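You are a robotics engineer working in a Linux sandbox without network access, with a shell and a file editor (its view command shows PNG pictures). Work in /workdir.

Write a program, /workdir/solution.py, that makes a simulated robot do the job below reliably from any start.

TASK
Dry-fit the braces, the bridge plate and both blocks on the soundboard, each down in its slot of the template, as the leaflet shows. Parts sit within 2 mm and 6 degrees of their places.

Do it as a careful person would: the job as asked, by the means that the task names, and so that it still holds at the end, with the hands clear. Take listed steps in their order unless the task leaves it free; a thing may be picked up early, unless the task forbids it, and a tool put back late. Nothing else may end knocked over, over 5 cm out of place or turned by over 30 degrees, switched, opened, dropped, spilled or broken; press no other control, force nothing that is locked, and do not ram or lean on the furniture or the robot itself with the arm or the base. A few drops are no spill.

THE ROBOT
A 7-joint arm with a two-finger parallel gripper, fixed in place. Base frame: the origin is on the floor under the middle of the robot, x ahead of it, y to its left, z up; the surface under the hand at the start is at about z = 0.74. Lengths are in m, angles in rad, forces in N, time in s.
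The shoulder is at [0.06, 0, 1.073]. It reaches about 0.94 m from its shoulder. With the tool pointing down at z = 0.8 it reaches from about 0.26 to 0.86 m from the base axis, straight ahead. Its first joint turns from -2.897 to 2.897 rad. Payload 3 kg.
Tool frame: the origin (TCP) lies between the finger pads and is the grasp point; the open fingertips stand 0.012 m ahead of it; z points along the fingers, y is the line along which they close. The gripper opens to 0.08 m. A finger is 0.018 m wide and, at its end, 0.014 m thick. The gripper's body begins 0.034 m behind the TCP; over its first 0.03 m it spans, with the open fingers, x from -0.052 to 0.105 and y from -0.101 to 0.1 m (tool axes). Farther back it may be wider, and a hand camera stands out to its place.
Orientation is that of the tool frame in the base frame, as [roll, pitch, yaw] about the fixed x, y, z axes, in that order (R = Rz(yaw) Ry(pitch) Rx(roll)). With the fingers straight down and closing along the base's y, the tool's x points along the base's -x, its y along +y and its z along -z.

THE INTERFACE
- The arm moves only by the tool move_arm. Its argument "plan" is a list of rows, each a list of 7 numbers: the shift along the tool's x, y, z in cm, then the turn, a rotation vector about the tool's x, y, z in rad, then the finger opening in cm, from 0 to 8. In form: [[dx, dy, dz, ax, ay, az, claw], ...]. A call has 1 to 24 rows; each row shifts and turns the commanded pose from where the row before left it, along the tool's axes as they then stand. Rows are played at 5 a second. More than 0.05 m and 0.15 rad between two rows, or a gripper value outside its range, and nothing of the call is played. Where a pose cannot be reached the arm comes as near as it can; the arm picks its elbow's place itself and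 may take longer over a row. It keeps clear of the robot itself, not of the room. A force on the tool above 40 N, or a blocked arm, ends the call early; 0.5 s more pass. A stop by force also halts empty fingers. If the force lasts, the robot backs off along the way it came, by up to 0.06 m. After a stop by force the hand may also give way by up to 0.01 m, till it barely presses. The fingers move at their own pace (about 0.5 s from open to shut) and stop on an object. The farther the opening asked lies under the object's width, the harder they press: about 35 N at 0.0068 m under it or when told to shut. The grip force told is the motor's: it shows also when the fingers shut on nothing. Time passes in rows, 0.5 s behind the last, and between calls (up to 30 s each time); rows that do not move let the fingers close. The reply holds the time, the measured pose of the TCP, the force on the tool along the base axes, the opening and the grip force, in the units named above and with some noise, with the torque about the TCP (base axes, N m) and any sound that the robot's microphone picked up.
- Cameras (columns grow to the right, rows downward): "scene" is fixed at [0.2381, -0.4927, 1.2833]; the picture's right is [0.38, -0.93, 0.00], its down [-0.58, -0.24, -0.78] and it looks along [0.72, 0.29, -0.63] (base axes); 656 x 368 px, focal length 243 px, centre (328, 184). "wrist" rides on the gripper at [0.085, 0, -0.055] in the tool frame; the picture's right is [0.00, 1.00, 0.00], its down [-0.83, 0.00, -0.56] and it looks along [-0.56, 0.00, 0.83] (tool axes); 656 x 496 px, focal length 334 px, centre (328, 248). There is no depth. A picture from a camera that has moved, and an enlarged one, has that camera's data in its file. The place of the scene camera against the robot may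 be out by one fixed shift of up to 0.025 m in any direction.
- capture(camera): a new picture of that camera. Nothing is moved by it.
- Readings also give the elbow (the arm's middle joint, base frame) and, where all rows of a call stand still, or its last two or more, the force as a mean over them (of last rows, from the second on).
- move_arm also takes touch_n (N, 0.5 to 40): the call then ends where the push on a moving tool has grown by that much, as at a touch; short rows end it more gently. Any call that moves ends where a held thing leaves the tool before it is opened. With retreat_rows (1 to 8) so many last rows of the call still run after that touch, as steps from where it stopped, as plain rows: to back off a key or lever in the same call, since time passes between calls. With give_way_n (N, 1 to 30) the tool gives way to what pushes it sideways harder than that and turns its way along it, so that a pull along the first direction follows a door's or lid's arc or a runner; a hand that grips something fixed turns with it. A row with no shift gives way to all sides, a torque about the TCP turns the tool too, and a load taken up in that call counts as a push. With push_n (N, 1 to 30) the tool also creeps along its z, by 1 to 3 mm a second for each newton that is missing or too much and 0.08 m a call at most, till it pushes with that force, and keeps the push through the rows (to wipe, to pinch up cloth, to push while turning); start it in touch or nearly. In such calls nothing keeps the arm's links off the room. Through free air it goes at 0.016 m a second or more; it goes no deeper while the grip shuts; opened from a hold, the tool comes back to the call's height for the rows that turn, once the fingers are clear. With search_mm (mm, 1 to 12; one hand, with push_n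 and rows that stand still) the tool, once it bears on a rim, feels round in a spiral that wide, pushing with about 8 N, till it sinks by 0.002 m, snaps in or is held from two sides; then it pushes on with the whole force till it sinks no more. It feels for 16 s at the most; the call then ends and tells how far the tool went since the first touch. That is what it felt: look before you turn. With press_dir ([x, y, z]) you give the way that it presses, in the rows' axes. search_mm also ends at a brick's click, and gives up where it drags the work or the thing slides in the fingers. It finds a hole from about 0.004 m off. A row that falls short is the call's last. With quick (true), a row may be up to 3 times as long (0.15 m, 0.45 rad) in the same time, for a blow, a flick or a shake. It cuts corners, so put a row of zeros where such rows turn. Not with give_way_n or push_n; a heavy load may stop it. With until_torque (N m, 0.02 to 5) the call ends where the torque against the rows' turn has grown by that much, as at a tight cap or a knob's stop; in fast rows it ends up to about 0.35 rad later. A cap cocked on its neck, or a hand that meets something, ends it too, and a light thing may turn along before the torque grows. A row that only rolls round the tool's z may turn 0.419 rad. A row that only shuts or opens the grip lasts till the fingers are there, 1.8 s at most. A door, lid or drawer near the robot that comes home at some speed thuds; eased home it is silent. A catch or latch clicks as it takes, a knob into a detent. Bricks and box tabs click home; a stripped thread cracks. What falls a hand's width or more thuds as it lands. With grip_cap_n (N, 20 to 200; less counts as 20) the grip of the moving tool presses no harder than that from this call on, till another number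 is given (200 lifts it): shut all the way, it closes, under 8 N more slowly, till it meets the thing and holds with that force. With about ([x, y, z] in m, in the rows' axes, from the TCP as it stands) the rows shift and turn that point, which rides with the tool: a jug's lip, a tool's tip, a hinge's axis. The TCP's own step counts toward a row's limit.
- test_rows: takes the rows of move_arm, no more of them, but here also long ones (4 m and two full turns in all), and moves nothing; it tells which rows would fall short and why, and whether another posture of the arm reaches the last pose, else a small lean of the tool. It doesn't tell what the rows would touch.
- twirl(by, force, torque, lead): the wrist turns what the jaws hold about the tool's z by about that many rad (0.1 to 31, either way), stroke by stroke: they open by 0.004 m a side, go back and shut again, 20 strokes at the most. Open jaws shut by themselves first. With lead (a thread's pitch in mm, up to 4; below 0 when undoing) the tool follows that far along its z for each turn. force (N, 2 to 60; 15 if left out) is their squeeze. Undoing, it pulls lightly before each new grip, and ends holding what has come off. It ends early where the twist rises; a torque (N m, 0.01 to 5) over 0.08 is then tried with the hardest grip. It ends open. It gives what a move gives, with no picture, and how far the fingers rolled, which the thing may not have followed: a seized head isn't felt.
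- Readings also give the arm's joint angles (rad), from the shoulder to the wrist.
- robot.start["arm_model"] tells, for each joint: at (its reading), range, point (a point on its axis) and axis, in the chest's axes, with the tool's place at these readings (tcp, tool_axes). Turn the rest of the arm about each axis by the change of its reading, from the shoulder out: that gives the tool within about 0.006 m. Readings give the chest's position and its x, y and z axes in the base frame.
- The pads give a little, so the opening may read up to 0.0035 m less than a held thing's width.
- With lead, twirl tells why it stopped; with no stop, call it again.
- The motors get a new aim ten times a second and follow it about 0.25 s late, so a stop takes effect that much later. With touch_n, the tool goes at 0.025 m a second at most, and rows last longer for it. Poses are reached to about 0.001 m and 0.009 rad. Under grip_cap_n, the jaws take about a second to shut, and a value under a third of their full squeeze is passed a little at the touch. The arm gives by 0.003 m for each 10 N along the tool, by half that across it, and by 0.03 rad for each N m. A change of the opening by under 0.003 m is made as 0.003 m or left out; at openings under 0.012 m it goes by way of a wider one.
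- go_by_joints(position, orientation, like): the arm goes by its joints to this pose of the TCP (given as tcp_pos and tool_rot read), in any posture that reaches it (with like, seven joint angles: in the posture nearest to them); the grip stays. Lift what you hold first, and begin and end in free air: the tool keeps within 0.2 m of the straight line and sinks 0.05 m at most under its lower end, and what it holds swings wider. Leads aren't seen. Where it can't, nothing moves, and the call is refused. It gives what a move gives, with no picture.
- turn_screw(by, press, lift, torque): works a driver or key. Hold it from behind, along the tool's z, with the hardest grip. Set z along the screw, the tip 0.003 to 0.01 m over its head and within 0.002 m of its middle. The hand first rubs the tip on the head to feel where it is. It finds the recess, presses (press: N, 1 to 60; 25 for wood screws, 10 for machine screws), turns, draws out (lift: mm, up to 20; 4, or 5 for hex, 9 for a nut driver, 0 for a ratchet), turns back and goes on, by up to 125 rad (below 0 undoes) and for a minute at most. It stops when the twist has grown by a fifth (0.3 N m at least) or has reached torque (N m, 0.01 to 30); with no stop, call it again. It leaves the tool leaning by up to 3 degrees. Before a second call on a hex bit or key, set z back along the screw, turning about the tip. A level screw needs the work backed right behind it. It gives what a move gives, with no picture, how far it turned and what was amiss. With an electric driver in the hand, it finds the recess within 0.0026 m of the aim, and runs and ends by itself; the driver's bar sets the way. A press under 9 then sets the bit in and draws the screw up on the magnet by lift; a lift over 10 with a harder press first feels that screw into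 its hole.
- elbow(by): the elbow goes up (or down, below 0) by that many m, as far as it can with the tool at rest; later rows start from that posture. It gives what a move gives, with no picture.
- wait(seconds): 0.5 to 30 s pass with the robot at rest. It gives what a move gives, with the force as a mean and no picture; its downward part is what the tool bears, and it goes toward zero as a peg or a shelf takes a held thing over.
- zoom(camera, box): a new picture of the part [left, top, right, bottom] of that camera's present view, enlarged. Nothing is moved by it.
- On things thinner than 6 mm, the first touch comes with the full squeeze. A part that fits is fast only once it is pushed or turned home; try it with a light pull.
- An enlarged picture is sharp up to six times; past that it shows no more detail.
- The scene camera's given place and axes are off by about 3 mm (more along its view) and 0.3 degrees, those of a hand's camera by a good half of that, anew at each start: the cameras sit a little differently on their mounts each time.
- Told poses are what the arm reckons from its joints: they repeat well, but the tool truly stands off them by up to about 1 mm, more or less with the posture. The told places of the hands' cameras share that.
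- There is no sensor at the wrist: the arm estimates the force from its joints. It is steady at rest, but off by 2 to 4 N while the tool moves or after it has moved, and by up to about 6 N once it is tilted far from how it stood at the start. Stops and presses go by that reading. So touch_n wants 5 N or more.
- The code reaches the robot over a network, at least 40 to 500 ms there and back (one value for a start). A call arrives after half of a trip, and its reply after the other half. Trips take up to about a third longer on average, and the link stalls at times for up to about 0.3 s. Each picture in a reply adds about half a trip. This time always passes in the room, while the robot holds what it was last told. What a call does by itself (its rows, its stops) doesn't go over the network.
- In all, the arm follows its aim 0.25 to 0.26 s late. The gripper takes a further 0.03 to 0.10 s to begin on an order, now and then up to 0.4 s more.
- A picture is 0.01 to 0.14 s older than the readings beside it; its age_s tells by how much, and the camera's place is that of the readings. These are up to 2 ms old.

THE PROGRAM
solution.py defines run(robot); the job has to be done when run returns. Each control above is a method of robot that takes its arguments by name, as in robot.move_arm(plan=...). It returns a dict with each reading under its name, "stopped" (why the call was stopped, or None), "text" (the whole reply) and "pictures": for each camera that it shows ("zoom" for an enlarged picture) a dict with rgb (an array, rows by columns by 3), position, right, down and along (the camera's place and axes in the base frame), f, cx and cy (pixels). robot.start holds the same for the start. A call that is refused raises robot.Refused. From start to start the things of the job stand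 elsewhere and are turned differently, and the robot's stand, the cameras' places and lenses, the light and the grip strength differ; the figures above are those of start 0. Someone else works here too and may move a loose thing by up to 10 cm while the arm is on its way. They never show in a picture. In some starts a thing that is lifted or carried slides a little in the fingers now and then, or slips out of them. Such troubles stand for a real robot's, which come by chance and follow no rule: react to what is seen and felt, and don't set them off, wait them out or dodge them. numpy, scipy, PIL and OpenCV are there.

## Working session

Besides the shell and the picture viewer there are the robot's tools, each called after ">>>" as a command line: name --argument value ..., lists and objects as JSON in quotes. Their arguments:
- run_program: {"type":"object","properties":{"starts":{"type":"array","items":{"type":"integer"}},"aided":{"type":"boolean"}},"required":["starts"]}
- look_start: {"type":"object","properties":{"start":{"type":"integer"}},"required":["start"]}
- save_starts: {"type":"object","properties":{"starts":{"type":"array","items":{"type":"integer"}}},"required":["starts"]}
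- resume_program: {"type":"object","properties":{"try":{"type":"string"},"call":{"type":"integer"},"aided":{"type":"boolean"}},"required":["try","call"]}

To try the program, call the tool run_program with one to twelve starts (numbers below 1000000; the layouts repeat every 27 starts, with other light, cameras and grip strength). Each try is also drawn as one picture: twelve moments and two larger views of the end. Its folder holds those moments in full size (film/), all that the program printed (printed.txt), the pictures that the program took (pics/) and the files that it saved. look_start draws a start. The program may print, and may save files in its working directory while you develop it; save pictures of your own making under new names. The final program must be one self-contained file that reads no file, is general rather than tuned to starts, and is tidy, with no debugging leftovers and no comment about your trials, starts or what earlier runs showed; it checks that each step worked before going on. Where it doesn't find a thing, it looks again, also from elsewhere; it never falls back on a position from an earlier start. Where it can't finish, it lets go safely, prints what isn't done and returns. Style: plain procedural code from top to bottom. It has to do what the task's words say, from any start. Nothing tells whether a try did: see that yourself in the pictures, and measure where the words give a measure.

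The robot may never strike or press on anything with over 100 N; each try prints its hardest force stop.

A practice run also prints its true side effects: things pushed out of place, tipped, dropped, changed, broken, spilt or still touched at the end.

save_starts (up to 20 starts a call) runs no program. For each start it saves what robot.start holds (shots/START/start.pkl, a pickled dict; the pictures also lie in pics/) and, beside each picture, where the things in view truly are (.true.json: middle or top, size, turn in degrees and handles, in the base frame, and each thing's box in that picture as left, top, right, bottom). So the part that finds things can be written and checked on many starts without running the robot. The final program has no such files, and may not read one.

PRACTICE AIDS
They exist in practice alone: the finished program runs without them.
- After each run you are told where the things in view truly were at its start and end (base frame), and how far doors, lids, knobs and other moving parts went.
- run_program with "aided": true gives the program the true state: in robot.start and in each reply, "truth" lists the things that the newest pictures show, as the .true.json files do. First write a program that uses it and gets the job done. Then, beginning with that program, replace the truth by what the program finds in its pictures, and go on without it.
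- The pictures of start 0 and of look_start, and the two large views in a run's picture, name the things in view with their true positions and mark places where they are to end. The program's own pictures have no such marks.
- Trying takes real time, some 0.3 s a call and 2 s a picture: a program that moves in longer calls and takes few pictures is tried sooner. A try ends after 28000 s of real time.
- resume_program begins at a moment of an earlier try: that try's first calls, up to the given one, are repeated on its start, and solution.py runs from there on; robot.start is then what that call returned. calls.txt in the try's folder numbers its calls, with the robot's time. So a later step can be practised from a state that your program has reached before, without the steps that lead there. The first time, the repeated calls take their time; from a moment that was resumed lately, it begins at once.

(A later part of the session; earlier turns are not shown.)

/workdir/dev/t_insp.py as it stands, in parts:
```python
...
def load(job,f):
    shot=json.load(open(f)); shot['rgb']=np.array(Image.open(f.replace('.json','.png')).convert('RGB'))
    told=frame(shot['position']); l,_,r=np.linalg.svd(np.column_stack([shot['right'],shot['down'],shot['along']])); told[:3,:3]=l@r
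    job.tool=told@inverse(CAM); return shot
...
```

```bash
cd /workdir; python3 - <<'E'
import glob,pickle,numpy as np
for d in sorted(glob.glob('runs/080_*')):
    L=pickle.load(open(d+'/log.pkl','rb'))
    got={}
    for l in L[-4:]:
        for t in l['truth'] or []:
            if t['name'] in('bridge plate','tail block','neck block'): got[t['name'][:4]]=(np.round(np.array(t['centre'])*1000,1).tolist(),t['yaw'],t.get('tilt'))
    print(d[9:],got)
E
python3 dev/sm.py 260 '080_*' | grep -v "^  ok\|end bad" | grep -v "^  0 .*held.*seated" | cut -c1-280 | head -60
```

```text
start100 {'neck': ([666.0, -257.0, 795.0], -90.0, 0)}
start101 {'neck': ([665.0, -257.0, 795.0], -90.0, 0)}
start102 {'neck': ([665.0, -157.0, 795.0], -90.0, 0)}
start103 {'neck': ([665.0, -257.0, 795.0], -90.0, 0), 'tail': ([665.0, 122.0, 795.0], -90.0, 0), 'brid': ([665.0, -8.0, 762.0], -90.0, 0)}
start104 {'neck': ([665.0, -257.0, 795.0], -90.0, 0)}
start72 {'neck': ([665.0, -257.0, 795.0], -90.0, 0)}
start93 {'neck': ([665.0, -257.0, 795.0], -90.0, 0)}
start94 {'neck': ([665.0, -257.0, 795.0], -90.0, 0)}
start95 {'neck': ([665.0, -256.0, 795.0], -90.0, 0)}
start96 {'neck': ([665.0, -257.0, 795.0], -90.0, 0), 'tail': ([665.0, 122.0, 795.0], -90.0, 0)}
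start97 {'neck': ([665.0, -257.0, 795.0], -90.0, 0), 'tail': ([665.0, 122.0, 795.0], -90.0, 0)}
start98 {'neck': ([665.0, -257.0, 795.0], -90.0, 0)}
== 080_start100
  4 ('short tone bar', -24, 154, 13) plan short[-19.3|0 180.0 0] 0.70 True p18 p19 held [-0.2 0.3 0 | 0 0 -0.2] 0.63 0.86 [ 1 -1] TROUBLE 6.10 p20 p21 found short tone bar [29.0 440.1 -21.0 | 0 0 0.2] False p22   back? 1.00 0.56 plan short[0|-180.0 0 0] 0.07 True p
  7 ('finger brace', 51.27, 5.3, -45) plan finger[0|0 180.0 0] 0.36 True p32 STOP<9: the held thing left the tool; the commande> TROUBLE 0.00 p33 p34 found finger brace lying on its side [54.3 -110.3 3.0 | 0 0 35.5] True p35 p36 found finger brace lying on its side
  15 ('cedar brace', -57, -153, 0) plan cedar[0|0 180.0 0] 2.60 True p64 p65 held [-0.3 0.8 0 | 0 0 0] 0.44 0.97 [1 1] down [-0.1 0 0.8 | 0.1 0.1 0] feel [ 1.6 -0.1 -1.1] STOP<1: the force on the tool passed its limit at > p66 seated cedar  T(ceda [1 0] z0/0 t0) [0.
  17 ('tail block', 0, 207, 0) plan tail[15.5|-173.9 0 46.6] 16.15 False p71 plan tail[0|-180.0 0 0] 0.26 True p72 p73 held [-0.1 0.4 0 | 0 0 0.1] 0.79 1.00 [1 1] down [0.3 0.6 -0.5 | 0.2 0.1 0.2] p74 seated tail b T(shor [24 53] z0/-55 t0) [0.5 0.6 -0.1 | 0 0 0] 0.
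== 080_start101
  15 ('cedar brace', -57, -153, 0) plan cedar[-17.6|0 150.0 0] 21.85 False p53 plan cedar[0|0 180.0 0] 2.76 True p54 p55 held [-2.0 0.6 0 | 0 0 0] 0.46 0.82 [1 1] down [0.4 0.5 4.5 | 0.3 0.1 -0.4] feel [-1.7 -0.7  1.6] feel [-1.4 -0.5 -0.5] p56 seated cedar  T(ceda 
  17 ('tail block', 0, 207, 0) plan tail[0|0 180.0 0] 0.26 True p60 p61 held [-0.2 0.6 0 | 0 0 -0.4] 0.70 1.00 [1 1] down [0.3 -0.1 -0.1 | -0.1 0.1 0.2] p62 seated tail b T(shor [-25 -54] z0/-55 t0) [0.3 -0.3 -0.1 | 0 0 0.5] 0.63 0.76 1.00 
== 080_start102
  2 ('upper cross brace', 30.05, 30.05, -135) plan upper[0|0 180.0 0] 12.00 False p12 not confirmed p13 p14 found cross brace [125.4 289.4 -21.0 | 0 0 4.6] False p15   back? 0.99 0.51 p16 plan upper[-16.0|0 180.0 0] 12.42 False p17 plan upper[64.0|-180.0 0 0] 1.53 
  17 ('tail block', 0, 207, 0) plan tail[-25.0|0 150.0 0] 21.98 False p63 plan tail[0|0 180.0 0] 0.26 True p64 p65 held [-0.1 0.6 0 | 0 0 0] 0.70 1.00 [1 1] down [0.1 -0.1 -0.5 | -0.1 0 0.1] p66 seated tail b T(shor [-24 -53] z0/-55 t0) [-0.5 -0.1 -0.1 | 0 0 0.1] 0.
== 080_start103
  4 ('short tone bar', -24, 154, 13) plan short[0|0 180.0 0] 0.11 True p20 p21 held [0.3 0.9 0 | 0 0 0.1] 0.63 0.96 [1 1] down [-0.4 0 0.1 | -0.1 -0.1 0.2] p22 seated short  T(shor [-1 -1] z0/2 t1) [-1.3 -0.8 0 | 0 0 0.9] 2.22 0.58 1.00 p23 p24 found short tone bar
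  11 ('transverse bar', 0, -122, 0) plan transverse[9.8|-180.0 0 0] 0.24 True p50 STOP<6: the held thing left the tool; the commande> TROUBLE 0.00 p51 p52 found transverse bar [-23.8 295.1 -20.8 | 0 0 175.3] False p53   back? 1.00 0.49 plan transverse[9.8|-180.0 0 0
  15 ('cedar brace', -57, -153, 0) plan cedar[0|0 180.0 0] 2.52 True p66 not confirmed plan cedar[0|-180.0 0 0] 2.53 True p67 not confirmed plan cedar[0|-180.0 0 0] 2.53 True p68 p69 held [-0.5 0.8 0 | 0 0 0.1] 0.46 1.00 [1 1] down [-0.9 -0.1 -0.8 | 0 0.1 0] p70 sea
== 080_start104
  10 ('finger brace', -107.83, 61.87, 45) plan finger[17.1|-179.6 0 12.6] 7.07 True p37 p38 held [-3.3 -0.1 0 | 0 0 0] 0.12 1.00 [0 1] TROUBLE 5.90 p39 p40 found finger brace [-239.9 -240.1 -20.9 | 0 0 45.5] False p41   back? 1.00 0.56 plan finger[0|0 180.0 0] 0.00 
  11 ('transverse bar', 0, -122, 0) plan transverse[-9.8|0 180.0 0] 0.22 True p45 STOP<5: the held thing left the tool; the commande> TROUBLE 0.00 p46 p47 found transverse bar [42.1 316.3 -20.9 | 0 0 0] False p48   back? 1.00 0.51 plan transverse[-9.8|0 180.0 0] 0.2
  17 ('tail block', 0, 207, 0) plan tail[-25.0|0 150.0 0] 17.32 False p67 TROUBLE 16.80 p68 p69 found tail block [-61.5 -365.0 -21.0 | 0 0 44.7] False plan tail[0|0 180.0 0] 0.26 True p70 p71 held [0.7 0.7 0 | 0 0 0.1] 0.71 1.00 [1 1] down [0 0.4 0.2 | 0.3 0 0] p72 
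== 080_start72
  1 ('lower cross brace', -30.05, 30.05, -45) p9 plan lower[48.0|-180.0 0 0] 1.17 True p10 p11 held [0.5 -0.1 0 | 0 0 -0.4] 0.68 0.94 [0 1] down [-0.3 0 5.9 | 0 0 0] feel [ 0.8 -0.2  4.7] feel [-0.3  0.4  3.8] p12 held [-0.4 -0.6 0 | 0 0 0.4] 0.67 1.00 [0 1] down [
  5 ('finger brace', 107.83, 61.87, -45) plan finger[1.7|-179.6 0 12.6] 1.13 True p23 STOP<10: the held thing left the tool; the command> TROUBLE 0.00 p24 p25 found finger brace lying on its side [-24.9 -133.4 3.0 | 0 0 -58.9] True p26 p27 found finger brace lying 
  17 ('tail block', 0, 207, 0) plan tail[0|-180.0 0 0] 0.08 True p70 p71 held [-0.1 0.3 0 | 0 0 -0.4] 0.70 1.00 [1 1] down [-0.5 -0.2 -0.4 | -0.2 0.1 0] p72 seated tail b T(shor [23 52] z0/-55 t0) [0.2 -0.1 -0.2 | 0 0 0.2] 0.32 0.75 1.00 
== 080_start93
  4 ('short tone bar', -24, 154, 13) plan short[0|-180.0 0 0] 0.02 True p19 STOP<4: the held thing left the tool; the commande> TROUBLE 0.00 p20 p21 found short tone bar [71.9 459.9 -21.0 | 0 0 8.5] False p22   back? 1.00 0.55 plan short[0|0 180.0 0] 0.03 True p23 
  17 ('tail block', 0, 207, 0) plan tail[-20.7|0 172.0 0] 5.79 True p62 p63 held [0.4 -0.5 0 | 0 0 -0.3] 0.67 0.91 [1 1] down [1.3 -0.6 -0.9 | -0.4 -0.5 -0.2] p64 seated tail b T(shor [-23 -53] z0/-55 t0) [0.1 -0.5 -0.1 | 0 0 0.3] 0.66 0.76 1.00 
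== 080_start94
  17 ('tail block', 0, 207, 0) plan tail[-4.9|0 156.0 0] 14.79 False p59 plan tail[0|0 180.0 0] 0.26 True p60 p61 held [-0.8 0.5 0 | 0 0 -0.5] 0.79 1.00 [1 1] down [0.2 0 2.3 | -0.1 -0.1 0] feel [-1.  -3.3 -1.3] p62 seated tail b T(shor [-24 -54] z0/-55 t0) [-0.7 -0
== 080_start95
  1 ('lower cross brace', -30.05, 30.05, -45) p9 plan lower[48.0|-180.0 0 0] 1.23 True p10 TROUBLE 16.30 p11 p12 found cross brace [-111.9 294.9 -21.0 | 0 0 0.6] False p13   back? 0.99 0.53 p14 plan lower[48.0|-180.0 0 0] 1.02 True p15 p16 held [0.4 -0.5 0 | 0 0 0.
  13 ('cedar brace', -52, -91, 90) plan cedar[0|-180.0 0 0] 0.37 True p51 p52 held [-2.9 0.3 0 | 0 0 0.1] 0.40 1.00 [0 1] down [-0.9 0.6 2.0 | 0.4 0.2 -0.4] feel [-0.8 -0.9 -1.2] p53 seated cedar  T(ceda [3 1] z0/3 t5) [2.8 -0.7 0 | 0 0 -4.7] 3.84 0.58 1.00 p54 p55 
  17 ('tail block', 0, 207, 0) plan tail[12.8|-178.2 0 25.1] 14.56 False p72 TROUBLE 16.80 p73 p74 found tail block [-88.9 -360.5 -21.0 | 0 0 133.7] False plan tail[0|0 180.0 0] 0.27 True p75 p76 held [0.8 0.5 0 | 0 0 0.3] 0.67 1.00 [1 1] down [0.2 -0.1 0.3 | -0.4 0
== 080_start96
  5 ('finger brace', 107.83, 61.87, -45) plan finger[-3.1|-180.0 0 0] 0.49 True p24 TROUBLE 14.90 p25 p26 found finger brace [-88.7 -323.6 -21.0 | 0 0 172.1] False p27   back? 1.00 0.57 plan finger[15.4|-180.0 0 0] 4.15 True p28 p29 held [-0.7 0.9 0 | 0 0 0] 0.22 1
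  16 ('neck block', 0, -172, 0) plan neck[-20.7|0 172.0 0] 10.60 True p62 replanned p63 replanned p64 replanned p65 replanned p66 p67 found neck block [146.8 -270.0 -21.0 | 0 0 31.4] False plan neck[-6.0|0 150.0 0] 15.49 False p68 replanned p69 replanned p70 replann
  17 ('tail block', 0, 207, 0) plan tail[0|-180.0 0 0] 0.26 True p80 STOP<24: the held thing left the tool; the command> TROUBLE 0.00 p81 p82 found tail block lying on its side [-76.0 -72.2 6.7 | -9.5 2.5 151.2] True p83 p84 found tail block [-270.1 -280.3 -20.8 | 0
== 080_start97
  4 ('short tone bar', -24, 154, 13) plan short[0|0 180.0 0] 0.12 True p21 p22 held [0.5 0.6 0 | 0 0 -0.2] 0.65 1.00 [1 1] down [0.1 0.1 0.5 | 0.1 0 0.1] feel [-1.4 -0.2 -0.8] STOP<1: the force on the tool passed its limit at > p23 seated short  T(shor [-1  0] z0/0
== 080_start98
  0 ('bridge plate', 0, 77, 0) plan tail[-9.5|0 180.0 0] 0.66 False p5 plan bridge[-40.9|0 156.0 0] 32.71 False p6 plan bridge[0|0 180.0 0] 0.47 True p7 STOP<13: the held thing left the tool; the command> TROUBLE 0.00 p8 p9 found bridge plate [-107.2 -116.8 3.0 | 0
  5 ('finger brace', 107.83, 61.87, -45) plan finger[-1.7|0 172.0 0] 1.21 True p28 p29 held [1.0 0.8 0 | 0 0 0] 0.40 1.00 [1 1] down [1.0 -0.2 0.9 | 0.1 0 -0.2] STOP<3: the force on the tool passed its limit at > feel [ 1.1 -1.1 -0.4] p30 seated finger T(fing [-1 -
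  10 ('finger brace', -107.83, 61.87, 45) plan finger[-17.1|179.6 0 12.6] 12.17 True p43 p44 held [-0.9 -0.2 0 | 0 0 -0.1] 0.59 1.00 [0 1] down [0.3 -0.3 0.7 | 0 0.1 0.2] feel [-0.4  0.2 -0.7] p45 seated finger T(fing [2 0] z0/2 t3) [1.0 1.0 0 | 0 0 2.7] 2.38 0.55 1
  12 ('cedar brace', 52, -91, 90) plan cedar[0|0 180.0 0] 0.39 True p58 STOP<9: the held thing left the tool; the commande> TROUBLE 0.00 p59 p60 found cedar brace [3.3 -260.3 -21.0 | 0 0 122.5] False p61   back? 1.00 0.59 plan cedar[0|0 180.0 0] 0.45 True p62 p63 he
  15 ('cedar brace', -57, -153, 0) plan cedar[7.2|-178.2 0 25.1] 14.29 False p71 TROUBLE 0.00 p72 p73 found cedar brace [37.8 -469.0 -21.0 | 0 0 128.5] False p74   back? 1.00 0.55 plan cedar[4.9|-176.1 0 37.4] 14.79 False p75 plan cedar[0|-180.0 0 0] 2.76 True p76 p
  17 ('tail block', 0, 207, 0) plan tail[0|0 180.0 0] 0.00 True p82 p83 held [-0.1 0.7 0 | 0 0 -0.2] 0.69 0.98 [1 1] down [0 0.4 -0.1 | 0.2 -0.3 0.1] p84 seated tail b T(shor [-24 -53] z0/-55 t0) [-0.5 0.9 -0.1 | 0 0 0.2] 1.14 0.75 1.00 
```

```bash
cd /workdir; show(){ awk "/$2/{f=1} f{print; n++} n>=$3{exit}" runs/$1/log.txt | grep -v "^board\|  stray" | sed 's/ e=\[[^]]*\]//' | cut -c1-190; echo ------; }; show 080_start96 "slot \('neck" 48; show 080_start104 "slot \('tail" 16; show 080_start95 "slot \('lower" 12;  show 080_start96 "slot \('finger brace', 107" 9
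```

```text
slot ('neck block', 0, -172, 0)
plan neck block [-20.7 0.0 53.1 | 0.0 172.0 0.0] 10.60 True
    #318 t=825.2 move 13  -> [ 794.9 -363.4  847.1] op=46.9 g=0 F=[1. 1. 0.] q=[-0.5  1.2 -0.   0.8  0.1  1.1 -0.7]  
  pic 62
replanned
    #320 t=828.4 move 7  -> [ 807.7 -357.6  848.7] op=37.9 g=0 F=[ 0. -1. -0.] q=[-0.7  1.1  0.3  1.   0.3  0.8 -1.3]  
  pic 63
replanned
    #322 t=831.3 move 7  -> [ 794.7 -364.4  847.4] op=46.9 g=0 F=[1. 0. 1.] q=[-0.5  1.2  0.   0.8  0.1  1.1 -0.7]  
  pic 64
replanned
    #324 t=834.5 move 7  -> [ 807.4 -357.   849.3] op=37.9 g=0 F=[ 0.  0. -1.] q=[-0.7  1.1  0.3  1.   0.3  0.8 -1.3]  
  pic 65
replanned
    #326 t=838.5 move 12  -> [ 745.2 -324.6  916.1] op=79.8 g=0 F=[0. 1. 0.] q=[-0.3  0.8 -0.1  1.2  0.1  1.1 -0.1]  
  pic 66
  pic 67
found neck block [146.8 -270.0 -21.0 | -0.0 -0.0 31.4] False
plan neck block [-6.0 0.0 54.9 | 0.0 150.0 0.0] 15.49 False
    #329 t=844.2 move 12  -> [ 806.8 -356.9  848.5] op=37.9 g=0 F=[ 1. -0. -0.] q=[-0.7  1.1  0.3  1.   0.3  0.8 -1.3]  
  pic 68
replanned
    #331 t=847.3 move 7  -> [ 794.1 -364.7  846.4] op=46.9 g=0 F=[2. 1. 0.] q=[-0.5  1.2  0.   0.8  0.1  1.1 -0.7]  
  pic 69
replanned
    #333 t=850.9 move 7  -> [ 807.4 -357.7  849.8] op=37.9 g=0 F=[-0. -1.  1.] q=[-0.7  1.1  0.3  1.   0.3  0.8 -1.3]  
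  pic 70
replanned
    #335 t=854.0 move 7  -> [ 794.5 -364.3  846.9] op=46.9 g=0 F=[1. 0. 1.] q=[-0.5  1.2  0.   0.8  0.1  1.1 -0.7]  
  pic 71
replanned
    #337 t=857.7 move 8  -> [ 745.2 -325.1  916.4] op=80.0 g=0 F=[1. 1. 1.] q=[-0.3  0.8 -0.1  1.2  0.1  1.1 -0.1]  
  pic 72
  pic 73
------
slot ('tail block', 0, 207, 0)
plan tail block [-25.0 0.0 54.9 | 0.0 150.0 0.0] 17.32 False
    #339 t=849.4 move 14  -> [ 792.6 -413.4  849.9] op=25.7 g=0 F=[-2.  4. -0.] q=[-0.7  1.1  0.2  1.   0.4  0.8 -1.2]  
  pic 67
    #341 t=852.5 move 4 {'touch_n': 8} -> [ 792.4 -412.8  815.2] op=25.7 g=0 F=[-1.  2. -1.] q=[-0.7  1.2  0.2  0.9  0.4  0.7 -1.2]  
    #342 t=855.1 move 10 {'touch_n': 8} -> [ 792.3 -412.4  795. ] op=25.7 g=0 F=[1. 4. 1.] q=[-0.7  1.3  0.2  0.9  0.4  0.7 -1.2]  
    #343 t=856.1 move 1  -> [ 792.3 -412.4  795. ] op=17.5 g=43 F=[1. 4. 1.] q=[-0.7  1.3  0.2  0.9  0.4  0.7 -1.2]  
    #344 t=857.5 move 4  -> [ 792.  -412.8  820.2] op=17.5 g=43 F=[-1.  2. -1.] q=[-0.7  1.2  0.2  0.9  0.4  0.7 -1.2]  
    #345 t=863.6 move 14  -> [ 586.8 -464.9  819.2] op=16.8 g=43 F=[ 1.  4. 15.] q=[-1.1  0.9  0.3  1.5  0.4  0.8 -1.9]  
    #346 t=865.2 wait 0 {'seconds': 1} -> [ 586.4 -465.2  819.1] op=16.8 g=43 F=[ 0.  4. 14.] q=[-1.1  0.9  0.3  1.5  0.4  0.8 -1.9]  
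TROUBLE 16.80
    #347 t=869.2 move 3  -> [ 586.6 -465.9  817.1] op=16.8 g=42 F=[ 2.  4. 26.] q=[-1.1  0.9  0.3  1.5  0.4  0.9 -1.9]  
    #348 t=870.8 wait 0 {'seconds': 1} -> [ 586.4 -465.9  817.1] op=16.8 g=43 F=[ 2.  4. 26.] q=[-1.1  0.9  0.3  1.5  0.4  0.9 -1.9]  
    #349 t=872.7 move 24 {'touch_n': 8} -> [ 587.3 -467.   817. ] op=16.8 g=43 F=[-1.  4.  1.] q=[-1.1  0.9  0.3  1.5  0.4  0.9 -1.9] STOP stopped in row 6: the force on the tool changed by 
    #350 t=873.5 move 1  -> [ 586.8 -465.9  817.2] op=16.8 g=43 F=[-1.  3. -0.] q=[-1.1  0.9  0.3  1.5  0.4  0.9 -1.9]  
    #351 t=874.8 move 1  -> [ 586.8 -465.9  817.2] op=23.8 g=0 F=[-1.  2. -1.] q=[-1.1  0.9  0.3  1.5  0.4  0.9 -1.9]  
------
slot ('lower cross brace', -30.05, 30.05, -45)
    #45 t=122.7 move 8  -> [626.6 149.3 882.6] op=80.0 g=0 F=[-1.  0.  0.] q=[ 0.   0.4  0.2  2.1 -0.1  0.7 -1.3]  
  pic 9
plan lower cross brace [48.0 -0.0 16.8 | -180.0 0.0 0.0] 1.23 True
    #47 t=129.2 move 16  -> [672.3 197.8 814.1] op=16.5 g=0 F=[-1. -0. -0.] q=[-0.1  0.7  0.4  1.8 -0.4  0.7 -2.6]  
  pic 10
    #49 t=133.3 move 4 {'touch_n': 8} -> [672.  197.1 778. ] op=16.5 g=0 F=[-0. -1.  1.] q=[-0.   0.8  0.4  1.8 -0.4  0.6 -2.6]  
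    #50 t=136.1 move 10 {'touch_n': 8} -> [672.5 197.3 761.6] op=16.3 g=0 F=[-1.  0.  7.] q=[-0.   0.8  0.4  1.8 -0.4  0.6 -2.6]  
TROUBLE 16.30
    #51 t=137.6 move 1  -> [672.8 197.4 761.5] op=22.6 g=0 F=[1. 1. 7.] q=[-0.   0.8  0.4  1.8 -0.4  0.6 -2.6]  
    #52 t=139.4 move 5  -> [671.3 196.9 801.8] op=22.6 g=0 F=[-0.  0. -0.] q=[-0.1  0.7  0.4  1.8 -0.4  0.7 -2.6]  
    #53 t=145.2 move 24  -> [662.3 205.2 926.9] op=80.0 g=0 F=[ 0. -0.  0.] q=[ 0.4  0.7  0.   1.3 -0.2  1.6 -0.2]  
------
slot ('finger brace', 107.83, 61.87, -45)
plan finger brace [-3.1 -0.0 16.8 | -180.0 0.0 0.0] 0.49 True
    #122 t=308.4 move 18  -> [ 556.6 -425.8  811.1] op=14.9 g=0 F=[1. 1. 1.] q=[-0.4  0.7 -0.3  1.8  0.3  0.7 -0.8]  
  pic 24
    #124 t=314.0 move 4 {'touch_n': 8} -> [ 555.7 -426.2  775.8] op=14.9 g=0 F=[-0.  1.  0.] q=[-0.4  0.8 -0.3  1.8  0.3  0.6 -0.8]  
    #125 t=316.6 move 10 {'touch_n': 8} -> [ 556.  -426.1  763.6] op=14.9 g=0 F=[-0.  1.  2.] q=[-0.5  0.8 -0.3  1.8  0.3  0.6 -0.8] STOP stopped in row 10: the force on the tool changed by 
TROUBLE 14.90
    #126 t=317.5 move 1  -> [ 555.7 -425.8  763.7] op=20.8 g=0 F=[0. 0. 1.] q=[-0.5  0.8 -0.3  1.8  0.3  0.6 -0.8]  
    #127 t=319.2 move 5  -> [ 555.4 -425.8  808. ] op=20.8 g=0 F=[-0.  1.  1.] q=[-0.4  0.7 -0.3  1.8  0.3  0.7 -0.8]  
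------
```

```bash
cd /workdir; ls; wc -l src/*; grep -n "def approach" -A70 src/h_hand.py | head -150
```

```text
dev
pics
runs
shots
solution.py
src
src_v1
src_v10
src_v2
src_v3
src_v4
src_v5
src_v6
src_v7
src_v8
src_v9
start0
  110 src/a_const.py
  111 src/b_geom.py
  106 src/c_pic.py
   49 src/d_board.py
  234 src/d_parts.py
  203 src/e_move.py
   66 src/f_cal.py
  182 src/g_plan.py
  257 src/h_hand.py
  268 src/i_job.py
 1586 total
```

```bash
cd /workdir; cat src/a_const.py src/b_geom.py src/c_pic.py src/d_board.py
```

```text
"""Dry-fit the braces, the bridge plate and the blocks of a guitar top in their template.

Everything is found with the wrist camera. Poses are 4x4 matrices in the base frame. The board's
frame lies on the soundboard at the crossing of the X brace, with y toward the tail. A part's frame
lies in the middle of its underside, with x along it. A "stance" is the hand's x, y, z, heading and
lean; at lean 0 the fingers point down, and the camera rides behind them and looks along the heading.
"""
from dataclasses import dataclass
from itertools import product
from types import SimpleNamespace

import cv2
import numpy as np
from scipy.ndimage import gaussian_filter1d
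from scipy.optimize import least_squares
from scipy.spatial.transform import Rotation

MM = 0.001
DEG = np.pi / 180

# The parts: length, width and height in mm. The notches of the cross braces lie toward their +x.
SIZES = {
    "cross brace": (255, 8, 15), "lower cross brace": (255, 8, 15), "upper cross brace": (255, 8, 15),
    "long tone bar": (165, 7, 13), "short tone bar": (120, 7, 13), "finger brace": (48, 7, 12),
    "transverse bar": (180, 11, 15), "cedar brace": (36, 10, 11),
    "bridge plate": (152, 30, 3), "neck block": (58, 30, 68), "tail block": (58, 18, 68),
}
# A fallen part counts as a kind of its own: its turn from standing in degrees, and the order of its sizes then.
LYING, ON_SIDE, ON_BACK, ON_END = " lying", " lying on its side", " lying on its back", " lying on its end"
POSTURES = {ON_SIDE: ((90, 0, 0), (0, 2, 1)), ON_BACK: ((180, 0, 0), (0, 1, 2)), ON_END: ((0, -90, 0), (2, 1, 0))}
SIZES |= {kind + posture: tuple(size[i] for i in order)
          for kind, size in SIZES.items() for posture, (_, order) in POSTURES.items()}
PLATE_OUTLINE = [(76, 15), (-76, 15), (-76, 12), (-49, -15), (49, -15), (76, 12)]
PALE_WOOD = ("cross brace", "long tone bar", "short tone bar", "finger brace", "transverse bar", "bridge plate")
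RED_WOOD = ("cedar brace", "neck block", "tail block")
NOTCH_AT = 42.5 * MM
RISER = 13 * MM                 # the plate waits on a rest of this height
RISER_SPAN = [(-43, 43), (-20, 20), (-13, 0)]

# The template's slots in the leaflet's order: part, x and y in mm, direction in degrees.
SLOTS = [
    ("bridge plate", 0, 77, 0),
    ("lower cross brace", -30.05, 30.05, -45), ("upper cross brace", 30.05, 30.05, -135),
    ("long tone bar", 5, 126, 13), ("short tone bar", -24, 154, 13),
    ("finger brace", 107.83, 61.87, -45), ("finger brace", 79.55, 33.59, -45), ("finger brace", 51.27, 5.3, -45),
    ("finger brace", -51.27, 5.3, 45), ("finger brace", -79.55, 33.59, 45), ("finger brace", -107.83, 61.87, 45),
    ("transverse bar", 0, -122, 0),
    ("cedar brace", 52, -91, 90), ("cedar brace", -52, -91, 90),
    ("cedar brace", 57, -153, 0), ("cedar brace", -57, -153, 0),
    ("neck block", 0, -172, 0), ("tail block", 0, 207, 0),
]
TEMPLATE = 3 * MM               # thickness of the template
BOARD = 21 * MM                 # height of the soundboard's face over the bench
LINE_OUT = 1.68 * MM            # a dark line runs this far outside each part's place
BOARD_SPAN = [(-160, 160), (-215, 245), (-21, 3)]
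BODY = [(25, -187), (63, -175), (83, -165), (98, -150), (104, -135), (106, -115), (103, -95), (96, -75),
        (89, -55), (88, -41), (91, -25), (101, -5), (116, 15), (129, 35), (137, 55), (142, 75), (143.5, 105),
        (139, 135), (131, 155), (117, 175), (94, 195), (72, 205), (45, 213), (0, 218)]
SOUNDHOLE = (0, -72, 35)

# The hand, in the tool frame.
TIP = 12 * MM
CAMERA_AT = np.array([85, 0, -55]) * MM
CAMERA_TILT = 0.597
FINGER_SHAPE = [        # convex pieces, in mm, with y from the pad's face
    [(x, y, z) for x in (-9.6, 9.6) for y, z in ((0.5, 11), (11, 12), (0.5, -4), (15, -7))],
    [(x, y, z) for x, y, z in [(11, 7, -4), (11, 15, -4), (13, 10, -34), (13, 28, -22), (13, 28, -34)]
     for x in (-x, x)],
]
HAND_SPANS = [          # boxes in mm: body, camera, its bracket, connector, flange, wrist
    [(-22, 22), (-102, 102), (-60, -33)], [(-32, 32), (-104, 104), (-105, -52)],
    [(75, 117), (-22, 22), (-100, -51)], [(0, 100), (-22, 22), (-110, -66)],
    [(-55, 0), (-20, 20), (-88, -47)], [(-46, 46), (-46, 46), (-260, -100)],
]
FINGER_SPANS = [(9.5, 0, 14, (-7, 12)), (11.5, 4, 21, (-14, -7)), (12.5, 4, 28, (-34, -14))]
UPPER_ARM, FOREARM, WRIST_BACK, WRIST_ASIDE, ARM_REACH = 0.3266, 0.3928, 0.207, 0.088, 0.715
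LEAST_BEND = 18 * DEG           # with the hand more nearly in line with the forearm, the wrist flips over
HOME, HOME_POSTURE = np.array([0.56, 0, 1.02, 0, 0]), [0, 0.3, 0, 1.8, 0, 1.0, -0.8]
LEANS = np.array([0, -8, 8, -16, 16, -24, 24, 30, -32, -40]) * DEG
TWIST_RANGE = (-110 * DEG, 200 * DEG)

# What the hand keeps out of, in the board's frame, in mm: the wall beyond the tail, the back wall,
# the pedal board with its pedals and their knobs, and the leaflet, which leans back from behind the board.
FURNITURE = [
    [(-700, 500), (620, 700), (-21, 900)], [(420, 500), (-1200, 700), (-21, 900)],
    [(79, 230), (-1200, -494), (-21, 5)], [(83, 230), (-1200, -503), (-21, 67)], [(102, 230), (-1200, -515), (-21, 87)],
]
LEAFLET_PLACE = [(160, 400), (-200, 220), (-21, -20)]
FAR_SIDE = 235 * MM         # what looks like a part behind this line is a drawing on the leaflet
PARKING = [(-300, 150), (-480, 540)]
LEAFLET_FOOT, LEAFLET_LEAN, LEAFLET_SPAN = 178 * MM, 28 * DEG, [(0, 60), (-290, 370), (0, 310)]

CELL = 1.5 * MM         # grid of the views from above
RESTING = [5 * MM, 5 * MM, 0.2 * MM, 1e-4, 1e-4, 0.1]       # how far a first guess of a pose may be off
IN_HAND = [3 * MM, MM, 0.02 * MM, 1e-4, 1e-4, 0.01]
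FALLEN = [8 * MM, 8 * MM, 3 * MM, 0.03, 0.05, 0.2]
SEEN_WELL = 0.8         # a part is measured only within a ball of this size that hangs under the camera
HOVER = 55 * MM
IN_VIEW = 81 * MM       # the camera sees the end of a held part up to this far behind the fingers
# The fingertips' way over a lying brace that they roll upright, in its frame and in multiples of its thickness.
ROLL_PATH = np.array([(0, 0.43, -0.14), (0, 0.86, -0.5), (0, 1.3, -0.57), (0, 2.6, -0.57)])

ATTEMPTS = 14           # for each slot
TIME_LIMIT = 3600       # s, for the whole job

# Views of the bench: the point looked at in the board's frame and its distance in mm, heading and tilt in degrees.
SURVEY = [(0, -350, 360, -90, 15), (0, 420, 340, 90, 25), (-220, -100, 330, 0, 10), (170, -350, 280, -20, 25),
          (-120, -420, 280, 0, 10), (100, 400, 340, 20, 15), (-200, 300, 340, 0, 10), (150, -420, 260, -90, 30),
          (200, -300, 300, 140, 5), (0, 480, 260, 90, 15)]
BOARD_VIEWS = [(0, 20, 330, 0, 10), (0, 100, 220, 0, 15), (0, -110, 220, 0, 15)]


# ---------------------------------------------------------------- geometry

def frame(position=(0, 0, 0), turn=(0, 0, 0)):
    """The pose with this position and this rotation vector."""
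    pose = np.eye(4)
    pose[:3, :3] = cv2.Rodrigues(np.array(turn, float))[0]
    pose[:3, 3] = position
    return pose


def inverse(pose):
    return np.linalg.inv(pose)


def apply(pose, points):
    return np.asarray(points, float) @ pose[:3, :3].T + pose[:3, 3]


def heading(pose):
    return np.arctan2(pose[1, 0], pose[0, 0])


def wrap(angle):
    return (angle + np.pi) % (2 * np.pi) - np.pi


def tool_pose(stance):
    return frame(stance[:3], (0, 0, stance[3])) @ frame(turn=(0, np.pi - stance[4], 0))


def fingertip_pose(point, yaw, lean):
    """The tool's pose in which the lowest edge of the fingertips lies on a point."""
    return tool_pose(np.r_[point, yaw, lean]) @ frame((-np.sign(lean) * 9 * MM, 0, -TIP))


def stance_of(pose):
    """The stance nearest to a tool pose, with the heading on the turn that the last joint can make."""
    middle = np.arctan2(pose[1, 3], pose[0, 3]) + 45 * DEG
    yaw = middle + wrap(np.arctan2(-pose[0, 1], pose[1, 1]) - middle)
    lean = np.arctan2(pose[:2, 2] @ [np.cos(yaw), np.sin(yaw)], -pose[2, 2])
    return np.r_[pose[:3, 3], yaw, lean]


def span_corners(span):
    return np.array([(x, y, z) for x in span[0] for y in span[1] for z in span[2]]) * MM


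def upright(kind):
    return kind.split(LYING)[0]


def family(kind):
    """The name that a part goes by before its notch and the way it lies are known."""
    return upright(kind).removeprefix("lower ").removeprefix("upper ")


def footprint(kind):
    """The outline of a part's underside, counter-clockwise."""
    length, width, _ = SIZES[kind]
    if kind == "bridge plate":
        return np.array(PLATE_OUTLINE) * MM
    return np.array([(length, width), (-length, width), (-length, -width), (length, -width)]) * MM / 2


def lying_frame(kind):
    """The frame of a standing part in the frame that it has as it lies."""
    turn = np.array(POSTURES[kind.removeprefix(upright(kind))][0]) * DEG
    return frame((0, 0, SIZES[kind][2] * MM / 2), turn) @ frame((0, 0, -SIZES[upright(kind)][2] * MM / 2))


def corners(kind):
    """The corners of a part. Braces and blocks have bevelled tops, braces also tapered ends."""
    length, width, height = SIZES[kind]
    if LYING in kind:
        return apply(lying_frame(kind), corners(upright(kind)))
    if kind == "bridge plate":
        return np.array([(x, y, z) for x, y in footprint(kind) for z in (0, height * MM)])
    end, side = length / 2, width / 2
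    if "block" in kind:
        quarter = [(end, side, 0), (end, side, height - 1.2), (end - 1.2, side - 1.2, height)]
    else:
        quarter = [(x, y, z) for x, top in ((end, 4.4), (end - min(45, 0.255 * length), height))
                   for y, z in ((side, 0), (side, top - 1.5), (side - 1.2, top))]
    return np.array([(a * x, b * y, z) for a in (-1, 1) for b in (-1, 1) for x, y, z in quarter]) * MM


def slot_pose(slot):
    """Where a slot's part belongs, in the board's frame."""
    return frame((slot[1] * MM, slot[2] * MM, 0), (0, 0, slot[3] * DEG))


def template_lines():
    """Points on the template's dark lines, and the lines' directions, in the board's frame."""
    outlines = [apply(slot_pose(s), np.pad(footprint(s[0]), ((0, 0), (0, 1))))[:, :2] for s in SLOTS]
    points, directions = [], []
    for outline in outlines:
        others = [(o / MM).astype(np.float32) for o in outlines if o is not outline]
        for a, b in zip(outline, np.roll(outline, -1, 0)):
            length = np.linalg.norm(b - a)
            along = (b - a) / length
            for s in np.linspace(MM, length - MM, max(3, int(length / (3 * MM)))):
                p = a + s * along + LINE_OUT * np.array([along[1], -along[0]])
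                if all(cv2.pointPolygonTest(o, tuple(p / MM), True) < -4 for o in others):
                    points.append((*p, TEMPLATE))
                    directions.append((*along, 0))
    return np.array(points), np.array(directions)


LINE_POINTS, LINE_DIRECTIONS = template_lines()


# ---------------------------------------------------------------- pictures

def develop(job, shot):
    """A wrist picture with its corrected camera, its colours and the pixels that the fingers leave free."""
    told = frame(shot["position"])
    left, _, right = np.linalg.svd(np.column_stack([shot["right"], shot["down"], shot["along"]]))
    told[:3, :3] = left @ right
    rgb = shot["rgb"].astype(np.float32) * job.white
    light = cv2.GaussianBlur(rgb.sum(2), (0, 0), 0.8) + 20
    pic = SimpleNamespace(told=told, camera=told @ job.mount, f=shot["f"], centre=np.array([shot["cx"], shot["cy"]]),
                          rgb=rgb, light=light, chroma=(rgb[..., 0] - rgb[..., 2]) / light, tool=job.tool)
    half = job.opening / MM / 2
    fingers = [apply(job.tool, np.array([(x, side * (half + y), z) for x, y, z in piece]) * MM)
               for side in (-1, 1) for piece in FINGER_SHAPE]
    pic.free = ~cover(pic, fingers, 3)
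    return pic


def snap(job):
    return develop(job, job.robot.capture(camera="wrist")["pictures"]["wrist"])


def project(pic, points):
    local = apply(inverse(pic.camera), points)
    return local[..., :2] / np.maximum(local[..., 2:], 5 * MM) * pic.f + pic.centre


def cast(pic, points, height):
    """Where the camera's rays through these points meet a level plane."""
    eye = pic.camera[:3, 3]
    rays = points - eye
    return eye + rays * (height - eye[2]) / np.minimum(rays[..., 2:], -MM)


def sample(image, pixels):
    """The image's values at these pixel places; 0 outside of it."""
    at = np.clip(pixels, -9, 9999).astype(np.float32).reshape(len(pixels), -1, 2) - 0.5
    values = cv2.remap(image.astype(np.float32, copy=False), at, None, cv2.INTER_LINEAR)
    return values.reshape(pixels.shape[:-1] + image.shape[2:])


def paint(mask, outlines, grow=0):
    """Fill the convex hull of each set of pixel places, grown by some pixels."""
    for outline in outlines:
        hull = cv2.convexHull(np.round((np.clip(outline, -3000, 3000) - 0.5) * 8).astype(np.int32))
        cv2.fillConvexPoly(mask, hull, 1, shift=3)
        if grow:
            cv2.polylines(mask, [hull], True, 1, 2 * grow, shift=3)
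    return mask


def cover(pic, bodies, grow=0):
    """The pixels that convex bodies hide."""
    return paint(np.zeros(pic.chroma.shape, np.uint8), [project(pic, b) for b in bodies], grow) > 0


def from_above(pic, image, corner, cells, cell):
    """The image as it lies on a level plane: columns along x and rows along y from a corner."""
    x, y = np.meshgrid(np.arange(cells[0]) + 0.5, np.arange(cells[1]) + 0.5)
    return sample(image, project(pic, corner + cell * np.dstack([x, y, 0 * x])))


def search_across(pic, image, points, directions, reach, order):
    """Look across model lines for the strongest fall (order 1) or dark line (order 2) of an image.

    Gives the search directions, the offsets in pixels, and the values before, at and behind each find.
    """
    pixels = project(pic, points)
    tangent = project(pic, points + MM * directions) - pixels
    normals = tangent[:, ::-1] * (1, -1) / (np.linalg.norm(tangent, axis=1, keepdims=True) + 1e-9)
    span = np.clip(reach * pic.f / np.linalg.norm(points - pic.camera[:3, 3], axis=1), 2, 60)[:, None]
    steps = np.arange(-span.max() - 5, span.max() + 5, 0.25)
    profile = sample(image, pixels[:, None] + steps[:, None] * normals[:, None])
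    response = gaussian_filter1d(profile, 4.5, axis=1, order=order) * (-1) ** order
    best = np.argmax(np.where(abs(steps) <= span, response * (1 - 0.4 * (steps / span) ** 2), -np.inf), 1)
    rows = np.arange(len(best))
    low, peak, high = (response[rows, best + k] for k in (-1, 0, 1))
    between = np.clip((low - high) / (2 * np.minimum(low - 2 * peak + high, -1e-9)), -1, 1)
    return normals, steps[best] + 0.25 * between, [profile[rows, best + k] for k in (-12, 0, 12)]


def fit_pose(pic, pose, spread, reaches, measure):
    """Move a pose till a model's lines lie on what measure(pose, reach) finds in the picture.

    spread tells how far it may be off in each of its own six freedoms. Gives the pose and the
    remaining miss, in pixels, of each model point in view (infinite where nothing was found).
    """
    change, miss = np.zeros(6), np.zeros(0)
    for reach in reaches:
        now = pose @ frame(change[:3], change[3:])
        points, normals, offsets, found = measure(now, reach)
        if found.sum() < 4:
            return now, np.full(len(points), np.inf)
        pixels = project(pic, apply(now, points))
        slopes = np.column_stack([((project(pic, apply(now @ frame(e[:3], e[3:]), points)) - pixels) * normals).sum(1)
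                                  for e in np.eye(6) * 1e-5]) / 1e-5
        step = np.zeros(6)
        for scale in np.geomspace(max(2, reach * 1500), max(0.5, reach * 300), 5):
            weights = found / (1 + ((offsets - slopes @ step) / scale) ** 2)
            step = np.linalg.solve(slopes.T * weights @ slopes + np.diag(np.power(spread, -2.0)),
                                   slopes.T * weights @ offsets - change / np.square(spread))
        change += step
        miss = np.where(found, abs(offsets - slopes @ step), np.inf)
    return pose @ frame(change[:3], change[3:]), miss


# ---------------------------------------------------------------- finding the template

def match_soundboard(pic, around, radius, turns, cell):
    """Find the pale guitar outline near a point. Gives the board's pose and how well it matches."""
    count = int(2 * (radius + 0.26) / cell)
    corner = around - (count * cell / 2, count * cell / 2, 0)
    seen = from_above(pic, pic.free, corner, (count, count), cell) > 0.99
    light = np.log(from_above(pic, pic.rgb[..., 1], corner, (count, count), cell) + 10)
    light = (light - light[seen].mean()) * seen if seen.any() else 0 * light
    seen, size = seen.astype(np.float32), int(0.52 / cell)
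    outline = np.array([(x, y, 0) for x, y in BODY] + [(-x, y, 0) for x, y in BODY[::-1]]) * MM
    best = (-1, None)
    for turn in turns:
        turned = frame((size / 2 * cell, size / 2 * cell, 0), (0, 0, turn))
        body = np.zeros((size, size), np.float32)
        cv2.fillPoly(body, [np.int32((apply(turned, outline)[:, :2] / cell - 0.5) * 8)], 1, shift=3)
        rim = cv2.dilate(body, np.ones((int(0.02 / cell) | 1,) * 2))
        hole = np.int32((apply(turned, np.r_[SOUNDHOLE[:2], 0] * MM)[:2] / cell - 0.5) * 8)
        cv2.circle(body, tuple(map(int, hole)), int(SOUNDHOLE[2] * MM / cell * 8), 0, -1, shift=3)
        n, n_body, total, total_body, squares = (
            cv2.matchTemplate(image, kernel, cv2.TM_CCORR)
            for image, kernel in ((seen, rim), (seen, body), (light, rim), (light, body), (light ** 2, rim)))
        n = np.maximum(n, 1)
        variances = (squares - total ** 2 / n) * (n_body - n_body ** 2 / n)
        score = (total_body - total * n_body / n) / np.sqrt(np.maximum(variances, 1)) * (n > 0.45 * rim.sum())
        _, value, _, at = cv2.minMaxLoc(score)
        if value > best[0]:
            best = (value, frame(corner + cell * np.array([*at, 0])) @ turned)
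    return best[::-1]


def fit_template(pic, board, hidden, spread, reaches):
    """Fit the template's dark lines. Gives the board's pose and how many line points agree with it."""
    light = np.log(pic.rgb[..., 0] + 10)
    pixels = project(pic, apply(board, LINE_POINTS))
    view = sample(pic.free & ~hidden, pixels[:, None] + [(-6, -6), (6, 6), (0, 0)]).min(1) > 0.99
    points, directions = LINE_POINTS[view], LINE_DIRECTIONS[view]
    if len(points) < 20:
        return board, 0

    def measure(pose, reach):
        normals, offsets, (before, line, behind) = search_across(
            pic, light, apply(pose, points), directions @ pose[:3, :3].T, reach, 2)
        return points, normals, offsets, np.minimum(before, behind) - line > 0.04

    pose, miss = fit_pose(pic, board, spread, reaches, measure)
    return pose, int((miss < 0.7).sum())
```

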